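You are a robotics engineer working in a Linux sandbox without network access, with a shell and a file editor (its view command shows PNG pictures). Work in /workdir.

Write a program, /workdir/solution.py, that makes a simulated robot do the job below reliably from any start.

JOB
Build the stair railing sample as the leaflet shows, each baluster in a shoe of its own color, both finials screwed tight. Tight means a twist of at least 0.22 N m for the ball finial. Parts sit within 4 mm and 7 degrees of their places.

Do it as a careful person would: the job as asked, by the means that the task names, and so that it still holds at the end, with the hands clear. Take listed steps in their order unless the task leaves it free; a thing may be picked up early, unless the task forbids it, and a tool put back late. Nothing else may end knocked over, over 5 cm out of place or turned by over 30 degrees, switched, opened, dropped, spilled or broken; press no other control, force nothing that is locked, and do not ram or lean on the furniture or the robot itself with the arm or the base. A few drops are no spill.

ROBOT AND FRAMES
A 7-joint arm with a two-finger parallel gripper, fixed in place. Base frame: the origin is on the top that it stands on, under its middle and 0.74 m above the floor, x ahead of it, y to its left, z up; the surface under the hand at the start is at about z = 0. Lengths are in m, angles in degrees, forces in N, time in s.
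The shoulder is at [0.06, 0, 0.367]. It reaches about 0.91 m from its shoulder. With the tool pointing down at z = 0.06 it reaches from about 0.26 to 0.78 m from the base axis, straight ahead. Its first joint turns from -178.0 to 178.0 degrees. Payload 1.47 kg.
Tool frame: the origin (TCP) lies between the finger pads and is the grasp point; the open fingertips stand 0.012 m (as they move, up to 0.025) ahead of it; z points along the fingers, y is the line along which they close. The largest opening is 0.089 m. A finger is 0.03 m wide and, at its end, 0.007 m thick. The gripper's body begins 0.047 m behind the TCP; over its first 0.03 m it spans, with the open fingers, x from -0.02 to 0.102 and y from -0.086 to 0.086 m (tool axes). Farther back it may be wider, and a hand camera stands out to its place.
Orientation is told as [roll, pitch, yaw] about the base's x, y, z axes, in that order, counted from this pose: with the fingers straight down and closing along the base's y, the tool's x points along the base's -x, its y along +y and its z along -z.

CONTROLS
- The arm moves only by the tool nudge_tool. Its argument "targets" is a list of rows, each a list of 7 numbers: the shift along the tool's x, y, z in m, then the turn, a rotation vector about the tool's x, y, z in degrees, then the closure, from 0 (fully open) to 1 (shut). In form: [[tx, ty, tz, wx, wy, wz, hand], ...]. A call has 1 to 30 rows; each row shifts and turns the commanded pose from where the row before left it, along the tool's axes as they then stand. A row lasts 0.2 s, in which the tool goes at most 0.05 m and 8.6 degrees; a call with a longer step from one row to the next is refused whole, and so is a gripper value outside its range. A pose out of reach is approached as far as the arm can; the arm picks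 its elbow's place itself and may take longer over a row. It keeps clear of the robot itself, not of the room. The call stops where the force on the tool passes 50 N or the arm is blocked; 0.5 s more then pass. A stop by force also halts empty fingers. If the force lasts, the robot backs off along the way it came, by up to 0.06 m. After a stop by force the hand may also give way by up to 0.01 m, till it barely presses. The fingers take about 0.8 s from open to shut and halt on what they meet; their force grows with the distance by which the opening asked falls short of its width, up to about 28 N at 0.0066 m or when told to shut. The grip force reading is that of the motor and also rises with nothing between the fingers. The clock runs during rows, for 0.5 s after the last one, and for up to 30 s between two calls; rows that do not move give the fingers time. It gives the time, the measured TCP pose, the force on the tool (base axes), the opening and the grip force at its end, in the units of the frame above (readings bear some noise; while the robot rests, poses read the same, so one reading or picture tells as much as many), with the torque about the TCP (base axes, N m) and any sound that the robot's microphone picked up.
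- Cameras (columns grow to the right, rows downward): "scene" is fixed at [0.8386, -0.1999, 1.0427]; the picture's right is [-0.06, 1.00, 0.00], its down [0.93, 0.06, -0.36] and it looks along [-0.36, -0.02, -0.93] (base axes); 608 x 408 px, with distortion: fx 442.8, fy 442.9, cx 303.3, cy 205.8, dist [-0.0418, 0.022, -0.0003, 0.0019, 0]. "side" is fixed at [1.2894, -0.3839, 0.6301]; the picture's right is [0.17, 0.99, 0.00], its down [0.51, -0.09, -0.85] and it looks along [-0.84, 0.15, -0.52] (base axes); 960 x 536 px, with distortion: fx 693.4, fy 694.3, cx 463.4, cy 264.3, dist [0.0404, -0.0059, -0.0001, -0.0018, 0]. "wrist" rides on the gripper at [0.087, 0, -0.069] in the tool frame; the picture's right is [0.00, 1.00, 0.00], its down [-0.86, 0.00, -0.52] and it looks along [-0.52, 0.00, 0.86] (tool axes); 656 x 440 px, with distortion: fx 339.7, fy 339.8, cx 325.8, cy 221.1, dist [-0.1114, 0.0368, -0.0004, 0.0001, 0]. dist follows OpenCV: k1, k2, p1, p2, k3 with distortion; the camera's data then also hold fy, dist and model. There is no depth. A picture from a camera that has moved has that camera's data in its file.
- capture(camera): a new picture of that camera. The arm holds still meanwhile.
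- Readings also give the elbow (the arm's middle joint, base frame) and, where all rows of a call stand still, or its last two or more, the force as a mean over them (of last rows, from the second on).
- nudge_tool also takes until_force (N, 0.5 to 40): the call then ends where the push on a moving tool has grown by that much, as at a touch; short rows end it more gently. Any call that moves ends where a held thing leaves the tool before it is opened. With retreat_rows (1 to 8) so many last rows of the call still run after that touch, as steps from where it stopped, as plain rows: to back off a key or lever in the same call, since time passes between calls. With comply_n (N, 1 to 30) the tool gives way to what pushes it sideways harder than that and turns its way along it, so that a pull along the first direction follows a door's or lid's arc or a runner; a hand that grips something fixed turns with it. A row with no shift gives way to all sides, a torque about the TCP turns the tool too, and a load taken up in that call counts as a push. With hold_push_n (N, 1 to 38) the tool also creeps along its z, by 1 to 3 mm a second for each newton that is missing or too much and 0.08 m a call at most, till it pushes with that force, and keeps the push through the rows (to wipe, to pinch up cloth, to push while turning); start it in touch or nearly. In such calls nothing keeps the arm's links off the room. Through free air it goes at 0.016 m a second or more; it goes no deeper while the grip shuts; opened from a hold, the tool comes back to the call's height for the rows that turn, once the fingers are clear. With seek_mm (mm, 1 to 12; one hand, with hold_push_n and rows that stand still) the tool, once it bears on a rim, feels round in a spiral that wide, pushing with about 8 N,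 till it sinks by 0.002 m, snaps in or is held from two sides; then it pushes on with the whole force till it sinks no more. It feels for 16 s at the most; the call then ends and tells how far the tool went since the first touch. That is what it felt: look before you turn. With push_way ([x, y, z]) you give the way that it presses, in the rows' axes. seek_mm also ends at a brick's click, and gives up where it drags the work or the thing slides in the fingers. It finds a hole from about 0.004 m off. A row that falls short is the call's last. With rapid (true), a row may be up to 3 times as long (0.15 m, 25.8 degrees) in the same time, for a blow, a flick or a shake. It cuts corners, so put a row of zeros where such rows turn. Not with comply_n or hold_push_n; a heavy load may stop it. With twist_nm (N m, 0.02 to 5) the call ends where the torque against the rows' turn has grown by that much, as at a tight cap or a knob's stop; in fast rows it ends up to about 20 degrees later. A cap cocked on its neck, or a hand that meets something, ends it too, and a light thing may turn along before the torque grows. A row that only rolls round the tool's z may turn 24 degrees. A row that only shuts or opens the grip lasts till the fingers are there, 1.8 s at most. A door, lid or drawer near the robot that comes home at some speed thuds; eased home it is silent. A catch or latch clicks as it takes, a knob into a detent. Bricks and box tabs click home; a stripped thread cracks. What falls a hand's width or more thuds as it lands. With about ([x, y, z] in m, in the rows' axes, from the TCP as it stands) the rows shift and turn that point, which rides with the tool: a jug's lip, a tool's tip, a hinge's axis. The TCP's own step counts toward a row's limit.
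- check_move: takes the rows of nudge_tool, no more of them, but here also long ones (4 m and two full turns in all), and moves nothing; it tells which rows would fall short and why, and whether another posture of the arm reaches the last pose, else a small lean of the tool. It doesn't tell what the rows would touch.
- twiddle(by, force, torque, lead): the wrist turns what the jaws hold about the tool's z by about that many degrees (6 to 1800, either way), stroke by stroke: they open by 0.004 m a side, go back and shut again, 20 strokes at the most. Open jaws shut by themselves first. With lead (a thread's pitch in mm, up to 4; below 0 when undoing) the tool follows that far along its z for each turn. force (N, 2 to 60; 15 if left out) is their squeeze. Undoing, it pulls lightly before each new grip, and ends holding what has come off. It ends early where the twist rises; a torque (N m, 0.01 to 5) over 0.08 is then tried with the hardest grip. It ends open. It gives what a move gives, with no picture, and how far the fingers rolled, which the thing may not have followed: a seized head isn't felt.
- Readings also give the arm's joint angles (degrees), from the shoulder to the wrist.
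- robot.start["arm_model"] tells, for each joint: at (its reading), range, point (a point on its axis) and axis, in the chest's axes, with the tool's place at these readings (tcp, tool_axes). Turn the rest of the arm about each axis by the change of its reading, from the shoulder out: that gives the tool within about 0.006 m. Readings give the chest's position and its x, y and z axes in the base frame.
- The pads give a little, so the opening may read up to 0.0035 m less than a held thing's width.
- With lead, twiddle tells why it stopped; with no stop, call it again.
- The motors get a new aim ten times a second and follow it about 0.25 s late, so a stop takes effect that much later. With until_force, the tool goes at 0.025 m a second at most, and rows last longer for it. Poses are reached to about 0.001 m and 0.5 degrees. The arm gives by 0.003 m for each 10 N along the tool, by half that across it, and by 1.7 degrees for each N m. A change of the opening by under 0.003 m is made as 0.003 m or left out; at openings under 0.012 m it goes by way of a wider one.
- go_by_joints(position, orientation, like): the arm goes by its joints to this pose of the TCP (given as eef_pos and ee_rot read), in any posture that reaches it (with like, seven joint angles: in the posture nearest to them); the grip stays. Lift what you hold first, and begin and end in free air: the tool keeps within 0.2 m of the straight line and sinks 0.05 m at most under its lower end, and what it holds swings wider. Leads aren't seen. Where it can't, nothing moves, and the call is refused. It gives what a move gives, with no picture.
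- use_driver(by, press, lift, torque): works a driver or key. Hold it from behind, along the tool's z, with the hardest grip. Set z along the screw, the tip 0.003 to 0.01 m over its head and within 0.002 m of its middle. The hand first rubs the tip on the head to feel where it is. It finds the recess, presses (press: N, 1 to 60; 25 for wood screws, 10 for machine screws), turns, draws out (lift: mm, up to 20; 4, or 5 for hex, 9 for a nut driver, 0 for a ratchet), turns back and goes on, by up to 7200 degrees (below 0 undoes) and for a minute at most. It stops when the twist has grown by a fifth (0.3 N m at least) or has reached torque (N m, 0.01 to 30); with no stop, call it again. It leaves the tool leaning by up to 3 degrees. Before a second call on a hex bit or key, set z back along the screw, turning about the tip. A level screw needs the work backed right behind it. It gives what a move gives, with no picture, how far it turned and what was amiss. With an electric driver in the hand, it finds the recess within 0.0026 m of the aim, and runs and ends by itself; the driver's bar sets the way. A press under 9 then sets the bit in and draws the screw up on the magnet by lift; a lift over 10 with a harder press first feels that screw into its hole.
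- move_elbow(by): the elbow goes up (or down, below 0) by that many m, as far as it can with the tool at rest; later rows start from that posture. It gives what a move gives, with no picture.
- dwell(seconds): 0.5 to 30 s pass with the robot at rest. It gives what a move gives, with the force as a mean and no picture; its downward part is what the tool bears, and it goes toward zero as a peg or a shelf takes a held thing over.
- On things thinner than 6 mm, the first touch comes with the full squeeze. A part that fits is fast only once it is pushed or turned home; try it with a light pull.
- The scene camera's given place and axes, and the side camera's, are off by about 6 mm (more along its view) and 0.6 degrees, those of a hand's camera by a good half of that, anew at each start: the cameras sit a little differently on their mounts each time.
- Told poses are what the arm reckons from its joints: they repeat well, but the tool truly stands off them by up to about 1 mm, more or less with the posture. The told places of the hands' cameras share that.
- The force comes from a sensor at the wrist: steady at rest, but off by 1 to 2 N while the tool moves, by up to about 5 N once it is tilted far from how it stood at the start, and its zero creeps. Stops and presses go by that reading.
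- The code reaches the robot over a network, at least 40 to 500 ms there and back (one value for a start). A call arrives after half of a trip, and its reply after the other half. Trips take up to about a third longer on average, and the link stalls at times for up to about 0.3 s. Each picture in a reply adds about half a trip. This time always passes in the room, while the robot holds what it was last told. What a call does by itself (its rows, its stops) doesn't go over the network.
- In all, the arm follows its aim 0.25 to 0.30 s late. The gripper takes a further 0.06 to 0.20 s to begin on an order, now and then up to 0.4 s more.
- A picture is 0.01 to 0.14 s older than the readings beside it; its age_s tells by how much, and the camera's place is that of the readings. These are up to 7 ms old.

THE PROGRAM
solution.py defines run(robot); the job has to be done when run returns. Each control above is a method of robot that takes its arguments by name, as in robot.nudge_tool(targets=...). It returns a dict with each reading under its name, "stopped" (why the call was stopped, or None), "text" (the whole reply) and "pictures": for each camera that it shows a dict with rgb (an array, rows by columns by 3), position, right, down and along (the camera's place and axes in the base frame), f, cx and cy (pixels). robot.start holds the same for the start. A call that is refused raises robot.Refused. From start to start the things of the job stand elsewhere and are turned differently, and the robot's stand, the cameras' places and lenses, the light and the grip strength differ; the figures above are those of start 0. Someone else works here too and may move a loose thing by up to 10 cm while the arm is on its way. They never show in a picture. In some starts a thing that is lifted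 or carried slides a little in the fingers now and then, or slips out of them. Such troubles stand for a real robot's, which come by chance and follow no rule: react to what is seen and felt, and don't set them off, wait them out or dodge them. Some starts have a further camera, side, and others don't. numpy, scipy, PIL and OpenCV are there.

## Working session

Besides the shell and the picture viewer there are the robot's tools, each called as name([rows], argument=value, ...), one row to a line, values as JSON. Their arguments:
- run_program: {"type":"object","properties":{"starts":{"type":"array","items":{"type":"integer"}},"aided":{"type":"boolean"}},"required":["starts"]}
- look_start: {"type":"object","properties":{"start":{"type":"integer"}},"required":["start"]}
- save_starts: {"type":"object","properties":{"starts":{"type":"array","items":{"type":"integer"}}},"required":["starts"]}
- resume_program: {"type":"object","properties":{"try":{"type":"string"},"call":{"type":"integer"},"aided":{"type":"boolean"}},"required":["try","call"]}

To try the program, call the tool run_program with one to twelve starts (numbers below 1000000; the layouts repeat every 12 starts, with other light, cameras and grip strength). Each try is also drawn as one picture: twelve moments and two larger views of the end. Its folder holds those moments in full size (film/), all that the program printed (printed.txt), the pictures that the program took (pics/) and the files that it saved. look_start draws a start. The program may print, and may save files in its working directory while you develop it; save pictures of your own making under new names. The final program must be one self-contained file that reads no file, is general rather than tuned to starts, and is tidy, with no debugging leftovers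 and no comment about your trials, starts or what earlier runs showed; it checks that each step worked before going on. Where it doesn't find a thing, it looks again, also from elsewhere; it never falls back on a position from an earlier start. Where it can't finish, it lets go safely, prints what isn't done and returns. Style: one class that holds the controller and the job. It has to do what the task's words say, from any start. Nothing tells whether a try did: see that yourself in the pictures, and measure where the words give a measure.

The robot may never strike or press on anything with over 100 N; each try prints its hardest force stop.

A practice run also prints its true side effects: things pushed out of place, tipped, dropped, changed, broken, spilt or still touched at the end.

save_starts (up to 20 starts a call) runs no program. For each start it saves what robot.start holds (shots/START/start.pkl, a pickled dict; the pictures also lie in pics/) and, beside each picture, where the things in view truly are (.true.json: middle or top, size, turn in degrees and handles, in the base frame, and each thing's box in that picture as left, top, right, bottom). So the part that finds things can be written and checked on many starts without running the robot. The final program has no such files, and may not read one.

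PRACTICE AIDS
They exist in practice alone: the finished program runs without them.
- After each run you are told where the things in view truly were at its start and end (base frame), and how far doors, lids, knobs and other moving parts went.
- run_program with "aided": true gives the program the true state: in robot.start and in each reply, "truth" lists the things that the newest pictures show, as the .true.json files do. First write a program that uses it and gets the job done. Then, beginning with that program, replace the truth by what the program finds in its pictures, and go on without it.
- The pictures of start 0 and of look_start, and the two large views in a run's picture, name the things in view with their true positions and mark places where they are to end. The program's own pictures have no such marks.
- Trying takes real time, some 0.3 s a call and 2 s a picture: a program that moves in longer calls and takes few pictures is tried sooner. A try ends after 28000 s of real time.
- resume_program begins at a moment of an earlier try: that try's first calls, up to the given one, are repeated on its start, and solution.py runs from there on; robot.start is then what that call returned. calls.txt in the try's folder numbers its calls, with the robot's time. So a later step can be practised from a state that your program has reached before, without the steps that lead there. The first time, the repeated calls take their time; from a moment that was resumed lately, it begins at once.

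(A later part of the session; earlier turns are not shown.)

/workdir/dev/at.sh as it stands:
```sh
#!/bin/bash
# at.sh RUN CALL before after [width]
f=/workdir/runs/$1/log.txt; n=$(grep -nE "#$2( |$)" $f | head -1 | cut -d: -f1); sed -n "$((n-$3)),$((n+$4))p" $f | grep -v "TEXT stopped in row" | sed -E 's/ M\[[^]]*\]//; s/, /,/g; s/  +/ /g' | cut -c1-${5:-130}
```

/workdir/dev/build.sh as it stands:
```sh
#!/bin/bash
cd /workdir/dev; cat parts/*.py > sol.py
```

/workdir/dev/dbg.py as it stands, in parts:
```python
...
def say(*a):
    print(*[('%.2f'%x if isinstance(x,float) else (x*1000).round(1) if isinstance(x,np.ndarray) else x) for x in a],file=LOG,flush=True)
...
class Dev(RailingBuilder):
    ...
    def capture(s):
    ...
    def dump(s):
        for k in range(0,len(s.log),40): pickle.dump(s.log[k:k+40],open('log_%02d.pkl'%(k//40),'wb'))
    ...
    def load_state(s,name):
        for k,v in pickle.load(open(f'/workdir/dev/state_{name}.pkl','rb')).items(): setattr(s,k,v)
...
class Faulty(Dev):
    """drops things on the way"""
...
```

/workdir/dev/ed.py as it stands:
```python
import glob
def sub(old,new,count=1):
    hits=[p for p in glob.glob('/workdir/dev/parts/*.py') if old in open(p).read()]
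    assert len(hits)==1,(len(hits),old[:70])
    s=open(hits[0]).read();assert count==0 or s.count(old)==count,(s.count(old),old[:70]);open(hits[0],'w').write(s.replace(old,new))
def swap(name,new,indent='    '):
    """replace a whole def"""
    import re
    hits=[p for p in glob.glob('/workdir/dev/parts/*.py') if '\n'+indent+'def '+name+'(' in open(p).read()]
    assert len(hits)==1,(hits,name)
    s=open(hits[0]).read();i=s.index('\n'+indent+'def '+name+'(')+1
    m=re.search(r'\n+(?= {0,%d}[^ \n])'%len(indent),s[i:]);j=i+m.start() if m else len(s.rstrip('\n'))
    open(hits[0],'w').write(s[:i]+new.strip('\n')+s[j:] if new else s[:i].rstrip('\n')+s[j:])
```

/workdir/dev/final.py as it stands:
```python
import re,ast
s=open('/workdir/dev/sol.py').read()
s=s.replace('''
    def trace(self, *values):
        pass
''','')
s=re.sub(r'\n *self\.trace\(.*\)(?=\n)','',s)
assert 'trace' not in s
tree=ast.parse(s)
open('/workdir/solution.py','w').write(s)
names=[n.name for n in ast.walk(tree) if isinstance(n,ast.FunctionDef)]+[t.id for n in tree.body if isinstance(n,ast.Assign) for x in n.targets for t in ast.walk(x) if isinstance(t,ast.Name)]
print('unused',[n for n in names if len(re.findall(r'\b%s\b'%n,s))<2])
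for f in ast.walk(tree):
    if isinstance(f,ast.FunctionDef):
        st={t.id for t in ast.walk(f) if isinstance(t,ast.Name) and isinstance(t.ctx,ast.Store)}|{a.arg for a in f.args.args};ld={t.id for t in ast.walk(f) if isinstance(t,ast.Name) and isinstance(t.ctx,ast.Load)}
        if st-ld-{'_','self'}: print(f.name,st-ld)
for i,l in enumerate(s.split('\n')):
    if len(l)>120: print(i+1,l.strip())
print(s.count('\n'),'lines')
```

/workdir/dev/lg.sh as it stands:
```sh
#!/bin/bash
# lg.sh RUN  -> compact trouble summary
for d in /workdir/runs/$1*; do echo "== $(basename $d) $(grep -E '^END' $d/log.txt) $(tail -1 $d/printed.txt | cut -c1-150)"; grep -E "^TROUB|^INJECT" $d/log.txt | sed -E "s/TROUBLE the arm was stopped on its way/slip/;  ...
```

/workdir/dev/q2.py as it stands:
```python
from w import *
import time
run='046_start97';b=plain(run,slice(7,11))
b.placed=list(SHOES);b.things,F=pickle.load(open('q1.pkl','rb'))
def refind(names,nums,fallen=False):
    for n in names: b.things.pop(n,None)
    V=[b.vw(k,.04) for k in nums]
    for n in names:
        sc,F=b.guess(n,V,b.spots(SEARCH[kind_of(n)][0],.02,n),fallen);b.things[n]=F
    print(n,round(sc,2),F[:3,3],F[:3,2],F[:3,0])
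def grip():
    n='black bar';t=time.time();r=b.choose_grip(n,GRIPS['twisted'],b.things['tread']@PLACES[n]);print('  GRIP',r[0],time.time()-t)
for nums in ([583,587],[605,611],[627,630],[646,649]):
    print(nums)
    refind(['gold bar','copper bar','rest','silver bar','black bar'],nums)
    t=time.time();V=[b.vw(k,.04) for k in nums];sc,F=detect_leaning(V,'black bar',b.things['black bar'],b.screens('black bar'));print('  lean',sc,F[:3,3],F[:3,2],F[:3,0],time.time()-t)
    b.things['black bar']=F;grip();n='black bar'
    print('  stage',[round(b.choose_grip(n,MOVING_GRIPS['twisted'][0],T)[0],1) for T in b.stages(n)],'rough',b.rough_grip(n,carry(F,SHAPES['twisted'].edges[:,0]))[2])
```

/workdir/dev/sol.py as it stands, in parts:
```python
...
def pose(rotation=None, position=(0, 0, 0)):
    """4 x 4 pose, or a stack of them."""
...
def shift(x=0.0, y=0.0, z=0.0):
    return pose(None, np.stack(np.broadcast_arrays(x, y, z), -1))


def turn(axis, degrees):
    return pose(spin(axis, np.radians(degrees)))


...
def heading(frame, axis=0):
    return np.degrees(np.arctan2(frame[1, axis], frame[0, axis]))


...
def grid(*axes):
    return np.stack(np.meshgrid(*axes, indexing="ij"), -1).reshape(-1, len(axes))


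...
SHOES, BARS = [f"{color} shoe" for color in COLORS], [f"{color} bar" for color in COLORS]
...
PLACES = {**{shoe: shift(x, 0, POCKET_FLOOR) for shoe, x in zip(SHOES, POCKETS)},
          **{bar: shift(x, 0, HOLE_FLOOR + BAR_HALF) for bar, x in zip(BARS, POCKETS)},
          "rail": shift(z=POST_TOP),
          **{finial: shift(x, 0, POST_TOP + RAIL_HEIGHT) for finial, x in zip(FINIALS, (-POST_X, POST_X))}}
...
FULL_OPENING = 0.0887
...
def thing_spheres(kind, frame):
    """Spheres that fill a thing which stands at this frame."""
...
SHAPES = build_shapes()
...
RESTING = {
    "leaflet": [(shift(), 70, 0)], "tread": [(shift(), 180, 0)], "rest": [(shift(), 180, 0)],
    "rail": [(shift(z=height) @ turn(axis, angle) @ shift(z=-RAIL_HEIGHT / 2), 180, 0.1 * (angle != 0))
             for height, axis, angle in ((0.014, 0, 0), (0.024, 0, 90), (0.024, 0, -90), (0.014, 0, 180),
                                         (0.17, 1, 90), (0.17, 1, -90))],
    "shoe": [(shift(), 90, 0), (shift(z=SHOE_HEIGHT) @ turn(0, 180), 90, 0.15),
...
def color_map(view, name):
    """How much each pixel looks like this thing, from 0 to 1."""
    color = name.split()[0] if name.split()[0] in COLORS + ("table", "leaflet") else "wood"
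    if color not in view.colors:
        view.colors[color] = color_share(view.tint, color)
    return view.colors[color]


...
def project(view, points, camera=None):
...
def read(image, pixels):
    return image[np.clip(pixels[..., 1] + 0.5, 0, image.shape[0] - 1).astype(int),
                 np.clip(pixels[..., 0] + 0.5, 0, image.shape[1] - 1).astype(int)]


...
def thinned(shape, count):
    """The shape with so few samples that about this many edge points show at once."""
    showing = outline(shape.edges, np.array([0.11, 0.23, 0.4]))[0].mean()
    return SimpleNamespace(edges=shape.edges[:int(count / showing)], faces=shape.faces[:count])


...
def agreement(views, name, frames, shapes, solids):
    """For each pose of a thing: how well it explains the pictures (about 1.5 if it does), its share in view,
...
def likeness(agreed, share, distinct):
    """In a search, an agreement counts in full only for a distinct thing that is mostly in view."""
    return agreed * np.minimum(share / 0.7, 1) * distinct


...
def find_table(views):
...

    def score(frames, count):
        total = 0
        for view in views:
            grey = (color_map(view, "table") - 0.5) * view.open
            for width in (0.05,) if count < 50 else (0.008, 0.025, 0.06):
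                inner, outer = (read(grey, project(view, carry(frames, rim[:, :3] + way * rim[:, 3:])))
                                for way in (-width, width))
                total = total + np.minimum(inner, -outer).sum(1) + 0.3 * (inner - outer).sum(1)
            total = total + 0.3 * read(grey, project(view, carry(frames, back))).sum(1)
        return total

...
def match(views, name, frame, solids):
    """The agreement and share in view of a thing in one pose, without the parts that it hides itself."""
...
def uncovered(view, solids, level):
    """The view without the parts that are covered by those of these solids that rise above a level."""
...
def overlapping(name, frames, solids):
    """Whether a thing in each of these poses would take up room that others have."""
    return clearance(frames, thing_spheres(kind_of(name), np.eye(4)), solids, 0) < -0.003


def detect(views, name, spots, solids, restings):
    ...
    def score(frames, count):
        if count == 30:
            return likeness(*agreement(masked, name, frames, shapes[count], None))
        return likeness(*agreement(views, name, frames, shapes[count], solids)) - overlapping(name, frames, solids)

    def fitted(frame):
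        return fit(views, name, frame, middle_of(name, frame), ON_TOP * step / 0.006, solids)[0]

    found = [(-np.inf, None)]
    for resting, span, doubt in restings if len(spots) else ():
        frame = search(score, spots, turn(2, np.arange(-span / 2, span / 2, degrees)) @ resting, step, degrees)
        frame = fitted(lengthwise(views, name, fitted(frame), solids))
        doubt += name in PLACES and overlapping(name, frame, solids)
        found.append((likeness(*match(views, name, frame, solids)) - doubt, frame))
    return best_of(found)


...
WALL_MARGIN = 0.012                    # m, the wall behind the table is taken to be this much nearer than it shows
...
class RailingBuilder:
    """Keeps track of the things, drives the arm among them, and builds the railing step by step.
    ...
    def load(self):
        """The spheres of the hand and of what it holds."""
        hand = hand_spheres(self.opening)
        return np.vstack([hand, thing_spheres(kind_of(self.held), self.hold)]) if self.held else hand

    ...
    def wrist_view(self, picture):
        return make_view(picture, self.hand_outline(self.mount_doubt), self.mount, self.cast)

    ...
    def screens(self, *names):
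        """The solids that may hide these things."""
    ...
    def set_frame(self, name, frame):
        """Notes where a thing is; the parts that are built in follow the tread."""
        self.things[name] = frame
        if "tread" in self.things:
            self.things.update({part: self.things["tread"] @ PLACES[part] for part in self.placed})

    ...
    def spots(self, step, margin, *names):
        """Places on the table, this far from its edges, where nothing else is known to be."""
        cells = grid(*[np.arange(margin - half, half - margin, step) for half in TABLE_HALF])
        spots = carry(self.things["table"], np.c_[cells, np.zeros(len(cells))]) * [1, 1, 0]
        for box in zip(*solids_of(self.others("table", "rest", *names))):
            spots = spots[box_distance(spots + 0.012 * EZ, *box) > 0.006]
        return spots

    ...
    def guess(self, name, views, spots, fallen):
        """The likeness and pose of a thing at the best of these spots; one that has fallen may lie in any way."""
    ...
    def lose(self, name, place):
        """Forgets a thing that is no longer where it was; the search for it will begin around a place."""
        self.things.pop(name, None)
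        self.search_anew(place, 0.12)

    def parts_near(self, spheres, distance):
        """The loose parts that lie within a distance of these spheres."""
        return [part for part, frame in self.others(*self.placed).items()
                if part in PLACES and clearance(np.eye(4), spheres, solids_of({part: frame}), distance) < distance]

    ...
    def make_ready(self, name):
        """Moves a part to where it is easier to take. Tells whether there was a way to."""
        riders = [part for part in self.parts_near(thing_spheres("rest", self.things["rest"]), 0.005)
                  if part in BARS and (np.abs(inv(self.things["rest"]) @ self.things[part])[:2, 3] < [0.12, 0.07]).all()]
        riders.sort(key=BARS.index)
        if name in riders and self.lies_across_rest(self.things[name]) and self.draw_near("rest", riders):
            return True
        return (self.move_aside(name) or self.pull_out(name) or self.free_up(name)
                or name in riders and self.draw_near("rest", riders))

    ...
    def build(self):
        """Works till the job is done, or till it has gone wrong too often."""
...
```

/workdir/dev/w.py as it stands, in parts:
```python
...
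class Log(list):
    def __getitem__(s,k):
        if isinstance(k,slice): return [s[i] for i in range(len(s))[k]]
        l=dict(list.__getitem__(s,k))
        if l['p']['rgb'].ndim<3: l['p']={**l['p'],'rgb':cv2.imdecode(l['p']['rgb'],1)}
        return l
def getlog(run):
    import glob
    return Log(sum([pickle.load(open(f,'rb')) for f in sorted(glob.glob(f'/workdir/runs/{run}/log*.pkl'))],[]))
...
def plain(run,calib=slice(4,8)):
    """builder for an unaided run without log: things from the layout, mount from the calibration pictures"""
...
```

```bash
cd /workdir/dev; cat > e_d.py <<'E'
from ed import *
sub('''        return likeness(*agreement(views, name, frames, shapes[count], solids)) - overlapping(name, frames, solids)
''','''        return likeness(*agreement(views, name, frames, shapes[count], solids)) * credit(frames)
''')
sub('''    def score(frames, count):
        if count == 30:
''','''    def credit(frames):
        """A pose that overlaps other things can only hint at a thing that leans on them."""
        return 1 - 0.55 * overlapping(name, frames, solids)

    def score(frames, count):
        if count == 30:
''')
sub('''        doubt += name in PLACES and overlapping(name, frame, solids)
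        found.append((likeness(*match(views, name, frame, solids)) - doubt, frame))
''','''        weight = credit(frame) if name in PLACES else 1
        found.append((weight * likeness(*match(views, name, frame, solids)) - doubt, frame))
''')
E
python3 e_d.py; sh build.sh; sed -i 's/for nums in (\[583,587\].*/for nums in ([583,587],[583],[755,760],[870,877],[1266,1269]):/' q2.py; OMP_NUM_THREADS=1 python3 q2.py; cat wrapf.py mkres.py; sed -n 355,366p ../runs/046_start97/calls.txt
```

```text
calibrated [-0.003 -0.002  0.002  0.004 -0.003 -0.   ] 1.49
[583, 587]
black bar 0.03 [ 0.649 -0.403  0.018] [ 0.541 -0.841  0.   ] [0.841 0.541 0.   ]
  lean 0.11834994727315758 [ 0.635 -0.41   0.008] [ 0.745 -0.665  0.053] [0.283 0.387 0.878] 11.67899203300476
  GRIP inf 0.0320279598236084
  stage [inf, inf, inf] rough 0.054181644735869304
[583]
black bar 0.0 [ 0.638 -0.393  0.018] [-0.57   0.822  0.   ] [-0.822 -0.57   0.   ]
  lean 0.1941577314773012 [ 0.628 -0.395  0.014] [-0.503  0.863  0.045] [ 0.084 -0.002  0.996] 6.014303684234619
  GRIP inf 0.03225588798522949
  stage [inf, inf, inf] rough 0.017125811006083458
[755, 760]
black bar 0.56 [ 0.608 -0.403  0.018] [1.    0.012 0.   ] [-0.012  1.     0.   ]
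  lean 1.1485876476708352 [ 0.607 -0.403  0.018] [ 0.99  -0.037 -0.135] [-0.108  0.412 -0.905] 11.571731805801392
  GRIP inf 0.034014225006103516
  stage [inf, inf, inf] rough 0.016994202548315074
[870, 877]
black bar 1.17 [ 0.612 -0.466  0.018] [ 0.96 -0.28  0.  ] [0.28 0.96 0.  ]
  lean 1.382611746742057 [ 0.612 -0.465  0.019] [ 0.953 -0.283 -0.109] [-0.303 -0.876 -0.374] 12.22853946685791
  GRIP inf 0.04317927360534668
  stage [inf, inf, inf] rough 0.017284107545192884
[1266, 1269]
black bar 1.53 [ 0.619 -0.468  0.018] [ 0.992 -0.126  0.   ] [0.126 0.992 0.   ]
  lean 1.7877898465536055 [ 0.631 -0.468  0.019] [ 0.988 -0.154  0.008] [ 0.126  0.778 -0.615] 11.61495065689087
  GRIP inf 0.03254294395446777
  stage [inf, inf, inf] rough 0.017264646480039503
import sys;sys.path.insert(0,'/workdir/dev')
from dbg import *
import traceback
def run(robot):
    sol.print=lambda t:None if t.startswith('Trouble') else print(t[:60])
    b=Faulty(robot)
    try: b.build()
    except Exception as e: print(traceback.format_exc()[-900:])
    finally: b.dump();say('END cpu %.0f'%time.process_time())
import sys
# mkres.py RUN CALL lostname [stop-after-name]
run,call,lost=sys.argv[1],int(sys.argv[2]),sys.argv[3];stop=sys.argv[4] if len(sys.argv)>4 else ''
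open('/workdir/solution.py','w').write(f'''import sys;sys.path.insert(0,'/workdir/dev')
from dbg import *
import traceback
def run(robot):
    sol.print=lambda t:None if t.startswith('Trouble') else print(t[:60])
    b=Dev(robot);b.restore({run!r},max(k for k in pickle.load(open('/workdir/runs/{run}/snaps.pkl','rb')) if k<={call}));b.robot.n={call};b.note(robot.start);b.closure=1-b.opening/FULL_OPENING
    b.stop_after={stop!r}
    if {lost!r}: b.held=None;b.lose_around({lost!r},b.tool[:3,3])
    try: b.build()
    except Exception as e: print(traceback.format_exc()[-600:] if not isinstance(e,StopIteration) else 'stopped')
    finally: b.dump();say('END cpu %.0f'%time.process_time())
''')
355 590.3 s nudge_tool
356 591.5 s nudge_tool
357 591.6 s capture
358 594.3 s nudge_tool
359 594.4 s capture
360 596.2 s nudge_tool
361 597.4 s nudge_tool
362 598.7 s nudge_tool
363 601.0 s go_by_joints
364 603.3 s go_by_joints
365 604.9 s nudge_tool
366 605.1 s capture
```

```bash
cd /workdir/dev; cat > q7.py <<'E'
from w import *
run='046_start97';b=plain(run,slice(7,11))
b.placed=list(SHOES);b.set_frame('tread',b.things['tread']);b.tread_start=b.things['tread'];b.rest_stops=[b.things['rest']]
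b.things['table']=b.things['table']@shift(y=-WALL_MARGIN)
print(b.things['leaflet'][:3,3],b.things['rest'][:3,3])
for n in (*BARS,'rest'): b.things.pop(n)
pickle.dump({k:getattr(b,k) for k in('things','placed','tread_start','rest_stops','mount','mount_doubt','cast')},open('state_97.pkl','wb'))
E
python3 q7.py; cat > ../solution.py <<'E'
import sys;sys.path.insert(0,'/workdir/dev')
from dbg import *
import traceback
def run(robot):
    sol.print=lambda t:None if t.startswith('Trouble') else print(t[:60])
    b=Faulty(robot);b.load_state('97');b.eye=b.eye@b.mount;b.closure=1-b.opening/FULL_OPENING
    b.chance={'shoe':0,'finial':0,'rail':0,'twisted':1,'knuckle':1};b.dropped={'black bar':1}
    b.lose('rest',np.array([.7,-.36,0]));b.capture();b.views.append(b.view)
    b.stop_after='copper bar'
    try: b.build()
    except Exception as e: print(traceback.format_exc()[-600:] if not isinstance(e,StopIteration) else 'stopped')
    finally: b.dump();say('END cpu %.0f'%time.process_time())
E
```

```text
calibrated [-0.003 -0.002  0.002  0.004 -0.003 -0.   ] 1.49
[ 0.492 -0.655  0.   ] [ 0.649 -0.462  0.   ]
```

resume_program(try="046_start97", call=540, aided=true)

```text
start 97: the program ran to its end; ended at 2420 s after 785 calls; force stops 0; side effects: none; picture: runs/047_start97/film.png
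truly, at the start (base frame, m): black baluster shoe middle [0.529, -0.011, 0.01], turned -3.0 degrees; black twisted baluster middle [0.627, -0.449, 0.018], turned 151.0 degrees; gold baluster shoe middle [0.504, 0.044, 0.01], turned 110.0 degrees; gold knuckle baluster middle [0.672, -0.474, 0.018], turned 151.0 degrees; silver baluster shoe middle [0.198, 0.044, 0.01], turned 21.0 degrees; silver twisted baluster middle [0.718, -0.499, 0.018], turned 151.0 degrees; copper baluster shoe middle [0.649, -0.094, 0.01], turned -56.0 degrees; copper knuckle baluster middle [0.581, -0.424, 0.018], turned 151.0 degrees; oak handrail middle [0.544, -0.138, 0.014], turned 128.0 degrees; ball finial middle [0.379, 0.129, 0.018], turned 135.0 degrees; ball finial middle [0.295, -0.311, 0.018], turned -61.0 degrees; stair tread middle [0.453, -0.217, 0.098], turned 133.0 degrees
truly, at the end (base frame, m): 
stopped
```

```bash
cd /workdir/dev; python3 final.py; bash lg.sh 047; grep -E "^INSTALL|^TROUB|^INJ|^\* (guess|close|rough|slide|grip )|OFF" ../runs/047_start97/log.txt | sed -E 's/ +/ /g' | cut -c1-90
```

```text
unused ['run', '__init__']
1996 if part in BARS and (np.abs(inv(self.things["rest"]) @ self.things[part])[:2, 3] < [0.12, 0.07]).all()]
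2234 lines
== 047_start97 END cpu 439 stopped
| >gold bar  slip #229 | >silver bar  slip #371 | copper bar is not where it was #490 | arm was stopped while lifting the copper bar #602 | >copper bar  slip #663 
* guess gold bar 1.75 [ 726.5 -339.6 18. ]
* close gold bar 1.68 [ 726.6 -339.2 18.7]
* guess copper bar 1.41 [ 652.4 -417.7 18. ]
* close copper bar 1.35 [ 652.6 -418. 18. ]
* guess rest 1.37 [ 707.2 -359.1 0. ]
* close rest 1.33 [ 708.9 -356.2 0. ]
* guess silver bar 1.94 [ 763.2 -303. 18. ]
* close silver bar 2.00 [ 763.6 -304.3 18. ]
* guess black bar 0.80 [ 648.1 -359.3 18. ]
* close black bar 1.42 [ 648.1 -359.6 18.8]
INSTALL black bar call 43 cpu 84
* rough black bar 16.97 [ -0. -0. -1000.]
* guess black bar 2.08 [ 368.3 -366.8 18. ]
* close black bar 1.86 [ 365.2 -369. 7.2]
* grip black bar 13.97 0.00
* grip black bar 13.49 25.00
* grip black bar 13.08 25.00
* grip black bar 13.44 25.00
* grip black bar 13.15 25.00
* grip black bar 13.82 25.00
* grip black bar 13.24 35.00
* grip black bar 13.17 25.00
* grip black bar 13.25 25.00
* grip black bar 13.23 25.00
* grip black bar 13.28 25.00
* grip black bar 14.21 30.00
* grip black bar 14.05 25.00
* grip black bar 13.11 25.00
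* grip black bar 13.13 35.00
* grip black bar 14.40 25.00
* grip black bar 13.00 35.00
* grip black bar 12.99 35.00
* grip black bar 13.42 25.00
* grip black bar 13.13 35.00
* grip black bar 14.23 35.00
* grip black bar 13.91 25.00
* grip black bar 13.38 25.00
* grip black bar 13.56 25.00
* grip black bar 13.42 25.00
* grip black bar 13.10 35.00
* grip black bar 13.29 35.00
* grip black bar 13.18 35.00
* grip black bar 14.87 20.00
* slide rest [ 60. -30. 0. 0. 0. -261.8] 12.27
* guess gold bar 1.60 [ 791.4 -325.1 18. ]
* guess copper bar 1.67 [ 699.8 -381.8 18. ]
* guess rest 1.53 [ 767.7 -339. 0. ]
* guess silver bar 1.08 [ 837.1 -299.8 18. ]
* close silver bar 2.34 [ 837.3 -300.4 18. ]
* guess black bar 1.61 [ 749.7 -348.3 18. ]
* grip black bar 12.36 35.00
INSTALL gold bar call 210 cpu 134
* grip gold bar 11.83 20.00
INJECT gold bar [ 663.6 -257. 370.4]
TROUBLE the arm was stopped on its way #229
 OFF gold bar [ 259.9 -59.1 -104.5] tilt 90
* guess rail 1.62 [ 545.2 -137.6 0. ]
* close rail 1.61 [ 544.4 -137.5 0. ]
* guess gold bar 1.34 [ 734.1 -295.7 18. ]
* close gold bar 1.66 [ 734.3 -294.8 22.6]
* guess copper bar 1.17 [ 687.4 -396.3 18. ]
* close copper bar 1.08 [ 688.4 -396.2 18. ]
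* guess copper bar 1.15 [ 687.3 -396.9 18. ]
* close copper bar 1.47 [ 688.6 -397.4 14.2]
INSTALL gold bar call 281 cpu 243
* grip gold bar 7.74 20.00
 TEXT POSTURE OFF [ 9. -0. -10. -0. 1. 0. -1.]
INSTALL silver bar call 327 cpu 246
* grip silver bar 14.60 30.00
* grip silver bar 11.50 20.00
* grip silver bar 11.68 20.00
* grip silver bar 11.58 20.00
* grip silver bar 11.43 20.00
* grip silver bar 11.85 20.00
* grip silver bar 11.59 20.00
* grip silver bar 11.49 20.00
* grip silver bar 11.55 20.00
* grip silver bar 11.72 20.00
* grip silver bar 11.57 20.00
* grip silver bar 11.74 20.00
* grip silver bar 11.91 20.00
* grip silver bar 11.62 20.00
* grip silver bar 11.69 20.00
* grip silver bar 11.57 20.00
* grip silver bar 11.67 20.00
* grip silver bar 11.71 20.00
* grip silver bar 11.74 20.00
* grip silver bar 11.99 20.00
* grip silver bar 11.86 20.00
* grip silver bar 11.87 20.00
* grip silver bar 11.72 20.00
* grip silver bar 11.93 20.00
* grip silver bar 11.81 20.00
* grip silver bar 11.94 20.00
* grip silver bar 11.94 20.00
* grip silver bar 11.76 20.00
* grip silver bar 12.04 20.00
* grip silver bar 12.09 20.00
* grip silver bar 12.17 20.00
* grip silver bar 12.05 20.00
* grip silver bar 11.99 20.00
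* grip silver bar 12.01 20.00
* grip silver bar 12.43 20.00
* grip silver bar 12.74 20.00
* grip silver bar 12.37 20.00
* grip silver bar 12.18 20.00
* grip silver bar 12.31 20.00
* grip silver bar 12.48 20.00
* grip silver bar 11.44 20.00
* slide rest [120. 0. 0. 0. 0. 261.8] 9.76
* guess copper bar 0.53 [ 680.4 -527.9 18. ]
* close copper bar 0.36 [ 662. -505.5 18. ]
* guess copper bar 1.44 [ 603.6 -475.9 18. ]
* guess rest 1.48 [ 669.4 -396.8 0. ]
* guess silver bar 2.07 [ 722.8 -343.9 18. ]
* grip silver bar 11.01 20.00
 OFF copper bar [-0.6 -0.1 -4. ] tilt 96
INJECT silver bar [ 625.5 -252.4 134. ]
TROUBLE the arm was stopped on its way #371
 OFF silver bar [ 256.9 -115.4 -106.5] tilt 79
* guess rail 1.55 [ 544.1 -138.4 0. ]
* close rail 1.55 [ 544.4 -137.1 0. ]
* guess silver bar 0.61 [ 699.5 -323.5 8.5]
* close silver bar 2.02 [ 693.3 -312.3 19.3]
INSTALL silver bar call 401 cpu 356
* grip silver bar 14.50 15.00
* grip silver bar 14.17 10.00
* grip silver bar 11.58 15.00
INSTALL copper bar call 482 cpu 360
* grip copper bar 11.02 20.00
TROUBLE the copper bar is not where it was #490
 OFF copper bar [ 206. -320.7 -114.5] tilt 96
* guess copper bar 0.55 [ 392.4 -155.3 48. ]
* close copper bar 0.56 [ 398.8 -154.5 38.8]
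* guess copper bar 1.64 [ 603.3 -474.3 18. ]
* close copper bar 1.55 [ 603.5 -476. 13.2]
INSTALL copper bar call 524 cpu 383
* grip copper bar 18.14 -20.00
* grip copper bar 10.64 20.00
* grip copper bar 11.02 20.00
* grip copper bar 10.84 20.00
* grip copper bar 10.80 20.00
* grip copper bar 11.19 20.00
* grip copper bar 10.66 20.00
* grip copper bar 10.68 20.00
* grip copper bar 10.81 20.00
* grip copper bar 10.89 20.00
* grip copper bar 10.56 20.00
* grip copper bar 10.62 20.00
* grip copper bar 10.66 20.00
* grip copper bar 11.44 20.00
* grip copper bar 10.83 20.00
* grip copper bar 10.75 20.00
* grip copper bar 10.78 20.00
* grip copper bar 10.73 20.00
* grip copper bar 10.76 20.00
* grip copper bar 10.69 20.00
* grip copper bar 10.96 20.00
* grip copper bar 10.97 20.00
* grip copper bar 11.57 20.00
* grip copper bar 11.51 20.00
* grip copper bar 10.82 20.00
* grip copper bar 10.79 20.00
* grip copper bar 10.82 20.00
* grip copper bar 10.86 20.00
* grip copper bar 10.97 20.00
* grip copper bar 11.57 15.00
* grip copper bar 10.77 20.00
* grip copper bar 10.97 20.00
* grip copper bar 11.08 20.00
* grip copper bar 11.11 20.00
* grip copper bar 10.97 20.00
* grip copper bar 11.40 20.00
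* slide rest [-30. -0. 0. 0. 0. 261.8] 8.95
* guess copper bar 1.73 [ 613.4 -484. 18. ]
* guess rest 1.81 [ 646.1 -423. 0. ]
* grip copper bar 11.48 20.00
TROUBLE the arm was stopped while lifting the copper bar #602
 OFF copper bar [ 203. -313.7 -110.5] tilt 90
* guess copper bar 0.51 [ 393.4 -152.6 41.5]
* close copper bar 0.55 [ 400.1 -153.3 36.2]
* guess copper bar 1.57 [ 601.6 -469.5 18. ]
* close copper bar 1.46 [ 600.6 -469.8 18. ]
INSTALL copper bar call 644 cpu 415
* grip copper bar 8.70 25.00
 TEXT POSTURE OFF [ 1. -8. 7. 1. -12. -7. 4.]
INJECT copper bar [ 511.3 -369.1 281. ]
TROUBLE the arm was stopped on its way #663
 OFF copper bar [ 154.8 -255.3 -114.5] tilt 96
* guess copper bar 0.39 [ 392.9 -152.6 41.5]
* guess copper bar 1.18 [ 551.1 -408.5 18. ]
* close copper bar 1.41 [ 551.8 -410.2 14.2]
INSTALL copper bar call 682 cpu 433
* grip copper bar 13.43 15.00
* grip copper bar 13.08 10.00
* grip copper bar 11.12 20.00
```

```bash
cd /workdir/dev; cat > e_d.py <<'E'
from ed import *
sub('''        riders = [part for part in self.parts_near(thing_spheres("rest", self.things["rest"]), 0.005)
                  if part in BARS and (np.abs(inv(self.things["rest"]) @ self.things[part])[:2, 3] < [0.12, 0.07]).all()]
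        riders.sort(key=BARS.index)
''','''        rest = self.things["rest"]
        riders = [bar for bar in BARS if (np.abs(inv(rest) @ self.things[bar])[:3, 3] < [0.12, 0.07, 0.04]).all()]
''')
E
python3 e_d.py; sh build.sh; python3 final.py; time OMP_NUM_THREADS=1 python3 n9.py; bash at.sh 047_start97 490 6 1; bash at.sh 047_start97 602 8 3
```

```text
unused ['run', '__init__']
2233 lines
63: 1.6 1.5 1.3 1.1 1.8 2.1 1.5 1.8 1.2 1.6 1.7 1.5
64: 1.6 1.6 1.4 1.2 1.8 2.2 1.5 1.7 1.3 1.7 1.7 1.6
61: 1.7 1.6 1.4 1.4 2.1 1.7 1.5 1.7 0.8(silver shoe 0) 1.7 1.6 1.7
91: 1.6 1.5 1.3 1.1 1.8 1.7 1.4 1.7 1.3 1.6 1.6 1.5
92: 1.4 1.6 1.4 1.2 2.0 1.5 1.4 1.7 1.2 1.5 1.5 1.4
94: 1.7 1.4 1.5 1.3 2.2 1.9 1.5 1.7 1.1 1.6 1.4 1.5
78: 1.5 1.5 1.3 1.1 1.6 1.8 1.4 1.7 1.3 1.6 1.5 1.5
79: 1.5 1.5 1.1 0.9 1.9 1.9 1.2 1.6 0.5(silver shoe 370) 1.4 1.4 1.0
81: 1.7 1.5 1.5 1.3 2.1 1.8 1.7 1.7 1.2 1.7 1.7 1.6
83: 1.6 1.7 1.5 1.2 2.1 1.9 1.6 1.7 1.2 1.5 1.5 1.5
 #486 go_ t1949 p[0.5263,-0.5098,0.3332] r[12.1,-37.5,-40.4] F[0.1,-2.1,-0.8] op0.0284 
 #487 go_ t1951 p[0.5188,-0.4284,0.1109] r[0.0,-20.3,-29.6] F[0.0,-0.8,-0.4] op0.0284 
 #488 nud t1952 p[0.5189,-0.4283,0.1108] r[0.0,-20.3,-29.6] F[-0.1,-1.0,-0.5] op0.0284 
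 #489 nud t1953 p[0.5231,-0.4298,0.0951] r[0.1,-19.8,-29.6] F[-0.1,-0.9,-0.4] op0.0284 
 pic 86
* seen copper bar 1.60 1.00 [ 0.6 0. -10. 0. -5.3 -0. ]
TROUBLE the copper bar is not where it was #490
 #491 nud t1954 p[0.523,-0.4299,0.0953] r[0.1,-19.8,-29.6] F[0.1,-0.8,-0.3] op0.0284 
 #596 nud t2131 p[0.5437,-0.4436,0.0611] r[0.4,-20.0,-30.2] F[-0.1,-1.1,-0.4] op0.0272 
 #597 nud t2132 p[0.5435,-0.4439,0.0611] r[-0.1,-20.0,-29.5] F[-0.1,-1.1,-0.5] op0.0272 
 #598 nud t2133 p[0.5513,-0.4475,0.0372] r[-0.1,-19.9,-30.1] F[-0.3,-0.6,-0.5] op0.0272 {'until_force': 6} 
 #599 nud t2134 p[0.5512,-0.4472,0.0376] r[-0.1,-19.9,-30.0] F[-0.1,-0.9,-0.5] op0.0272 
 #600 nud t2136 p[0.5512,-0.4472,0.0376] r[0.0,-19.9,-30.1] F[-0.1,-1.3,-0.2] op0.0128 
 pic 103
 TRUEHOLD copper bar [ 1.4 0.4 -0.5] tilt 90 est 90 yaw -120.00 est 60
* gripped [-0.3 -0.7 0.1 -1.9 -1.7 -5.1] [-0. 0. -0. 0. 0. 0.]
 #602 nud t2138 p[0.5335,-0.4378,0.1098] r[0.2,-20.0,-30.1] F[-0.1,-0.9,-0.6] op0.0000 stopped in row 10: the held thing left the 
TROUBLE the arm was stopped while lifting the copper bar #602
 #603 nud t2140 p[0.5335,-0.4378,0.1095] r[0.3,-20.0,-30.1] F[0.0,-0.9,-0.6] op0.0000 
real	5m0.908s
user	9m44.222s
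sys	0m6.751s
```

```bash
cd /workdir/dev; grep -E "(guess|close) silver shoe" ../runs/040_start79/log.txt ../runs/034_start61/log.txt | head; python3 - <<'E'
import pickle,numpy as np
R=pickle.load(open('q3.pkl','rb'))
print([(run[9:],i,round(float(r[n][0]),2)) for run,i,n,r in R if n=='silver shoe' and i<25 and r[n][0]<.45])
E
rm -rf parts_046; cp -r parts parts_048; python3 final.py
```

```text
../runs/040_start79/log.txt:* guess silver shoe 1.07 [406.8  13.8   0. ]
../runs/040_start79/log.txt:* close silver shoe 1.33 [406.2  13.4   0. ]
../runs/040_start79/log.txt:* guess silver shoe 1.27 [ 396.  -142.5    0. ]
../runs/040_start79/log.txt:* close silver shoe 1.27 [ 396.  -142.4    0. ]
../runs/034_start61/log.txt:* guess silver shoe 0.82 [198.9  44.2   0. ]
../runs/034_start61/log.txt:* close silver shoe 1.05 [198.  44.   0.]
../runs/034_start61/log.txt:* guess silver shoe 0.21 [ 175.4 -451.4    0. ]
../runs/034_start61/log.txt:* guess silver shoe 0.36 [494.2  -1.8  15. ]
../runs/034_start61/log.txt:* guess silver shoe 0.20 [ 176.6 -450.6    0. ]
../runs/034_start61/log.txt:* guess silver shoe 1.06 [262.1 225.2   0. ]
[('62', 2, 0.42), ('63', 24, 0.43)]
unused ['run', '__init__']
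2233 lines
```

```bash
cd /workdir/dev; grep -E "^  pic|guess silver shoe" ../runs/040_start79/log.txt | grep -B1 -m1 "silver shoe"; cat > q8.py <<'E'
from w import *
import types
run='040_start79';L=getlog(run);b=RailingBuilder(types.SimpleNamespace(start=load(79%12)))
k=next(i for i in range(len(L)) if 'second finial' in list.__getitem__(L,i)['things']);e=L[k]
b.mount,b.cast,b.mount_doubt=e['mount'],e['cast'],.002;b.things=dict(e['things']);n='silver shoe';F=b.things.pop(n);V=[]
for l in L[:k]:
    b.tool,b.opening=l['tool'],l['opening'];V.append(b.wrist_view(l['p']));print(len(V)-1,match(V[-1:],n,F,b.screens(n)))
sc,G=b.guess(n,V[:k-2],b.spots(.005,.02,n),False);print(sc,G[:3,3])
E
python3 q8.py
```

```text
  pic 12
* guess silver shoe 1.07 [406.8  13.8   0. ]
0 [0.82  0.592 0.659]
1 [0.896 0.953 0.939]
2 [0. 0. 0.]
3 [1.143 0.995 1.   ]
4 [0. 0. 0.]
5 [1.181 0.995 1.   ]
6 [0. 0. 0.]
7 [0.961 0.994 0.987]
8 [0. 0. 0.]
9 [0. 0. 0.]
10 [0. 0. 0.]
11 [0. 0. 0.]
12 [0. 0. 0.]
13 [1.325 0.995 1.   ]
0.5123044227647576 [0.081 0.191 0.   ]
```

```bash
cd /workdir/dev; cat >> q8.py <<'E'
import sol,glob
old={};exec(''.join(open(f).read() for f in sorted(glob.glob('parts_041/*.py'))),old)
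sp=b.spots(.005,.02,n);R=[(turn(2,heading(b.things['table']))@RESTING['shoe'][0][0],*RESTING['shoe'][0][1:])]
for m in (10,12,13):
  for d in (old['detect'],sol.detect):
    sc,G=d(V[:m][-12:],n,sp,b.screens(n),R);print(m,sc,G[:3,3])
views=V[:10];solids=b.screens(n);masked=[uncovered(v,solids,0) for v in views]
patch = np.c_[.012 * grid(*[np.linspace(-0.8, 0.8, 5)] * 2), np.full(25, .012)]
colored, seen = np.zeros((2, len(sp)))
for view in masked:
    pixels = project(view, sp[:, None] + patch);shown = read(view.open, pixels)
    colored, seen = colored + (read(color_map(view, n), pixels) * shown).sum(1), seen + shown.sum(1)
share=colored/(seen+5);near=norm(sp-F[:3,3],axis=1)<.006;print(share[near],[(share>x).sum() for x in share[near]],len(sp))
E
python3 q8.py | tail -7
```

```text
10 0.4903759861026697 [0.081 0.191 0.   ]
10 0.5013055079726241 [0.081 0.191 0.   ]
12 0.5029558641801058 [0.081 0.191 0.   ]
12 0.5123044227647576 [0.081 0.191 0.   ]
13 1.0519871476610283 [ 0.407  0.014 -0.   ]
13 1.047831816995925 [ 0.407  0.014 -0.   ]
[0.698 0.712 0.654 0.675 0.688] [np.int64(629), np.int64(492), np.int64(1136), np.int64(879), np.int64(714)] 22002
```

```bash
cd /workdir/dev; cat >> q8.py <<'E'
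spots=sp[np.argsort(-share)[:1500]];lying=turn(2,np.arange(-45,45,18.6))@R[0][0]
places, ly = np.repeat(spots, len(lying), 0), np.tile(lying, (len(spots), 1, 1));fr=pose(None,places)@ly
for vs,so in ((masked,None),(views,solids)):
    sc=likeness(*agreement(vs,n,fr,[thinned(SHAPES['shoe'],30)]*10,so));nr=norm(places-F[:3,3],axis=1)<.005
    print(np.sort(sc[nr])[-4:],(sc>sc[nr].max()).sum(),np.sort(sc)[[-1,-150]],places[np.argsort(-sc)[:150:25]][:,:2].tolist())
print([read(m.open,project(m,F[:3,3]+[0,0,.01])) for m in masked])
E
python3 q8.py | tail -3
```

```text
[0.643 0.646 0.668 0.761] 46 [1.089 0.578] [[0.08453245528538084, 0.19707887348506326], [0.08097959079200528, 0.19356075553767838], [0.09519104876550746, 0.20763322732721778], [0.07397810144322625, 0.2077374669651899], [-0.2564035498947093, -0.1123765197008399], [-0.2706150078682115, -0.12644899149037925]]
[0.643 0.648 0.668 0.761] 47 [1.089 0.585] [[0.08453245528538084, 0.19707887348506326], [0.08449770873939005, 0.19000789104430288], [0.09512155567352606, 0.19349126244569698], [-0.2564035498947093, -0.1123765197008399], [0.13622708157044136, -0.07541454957914223], [0.288652789325683, 0.0051546977508020175]]
[np.uint8(0), np.uint8(1), np.uint8(0), np.uint8(1), np.uint8(0), np.uint8(1), np.uint8(0), np.uint8(1), np.uint8(0), np.uint8(0)]
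```

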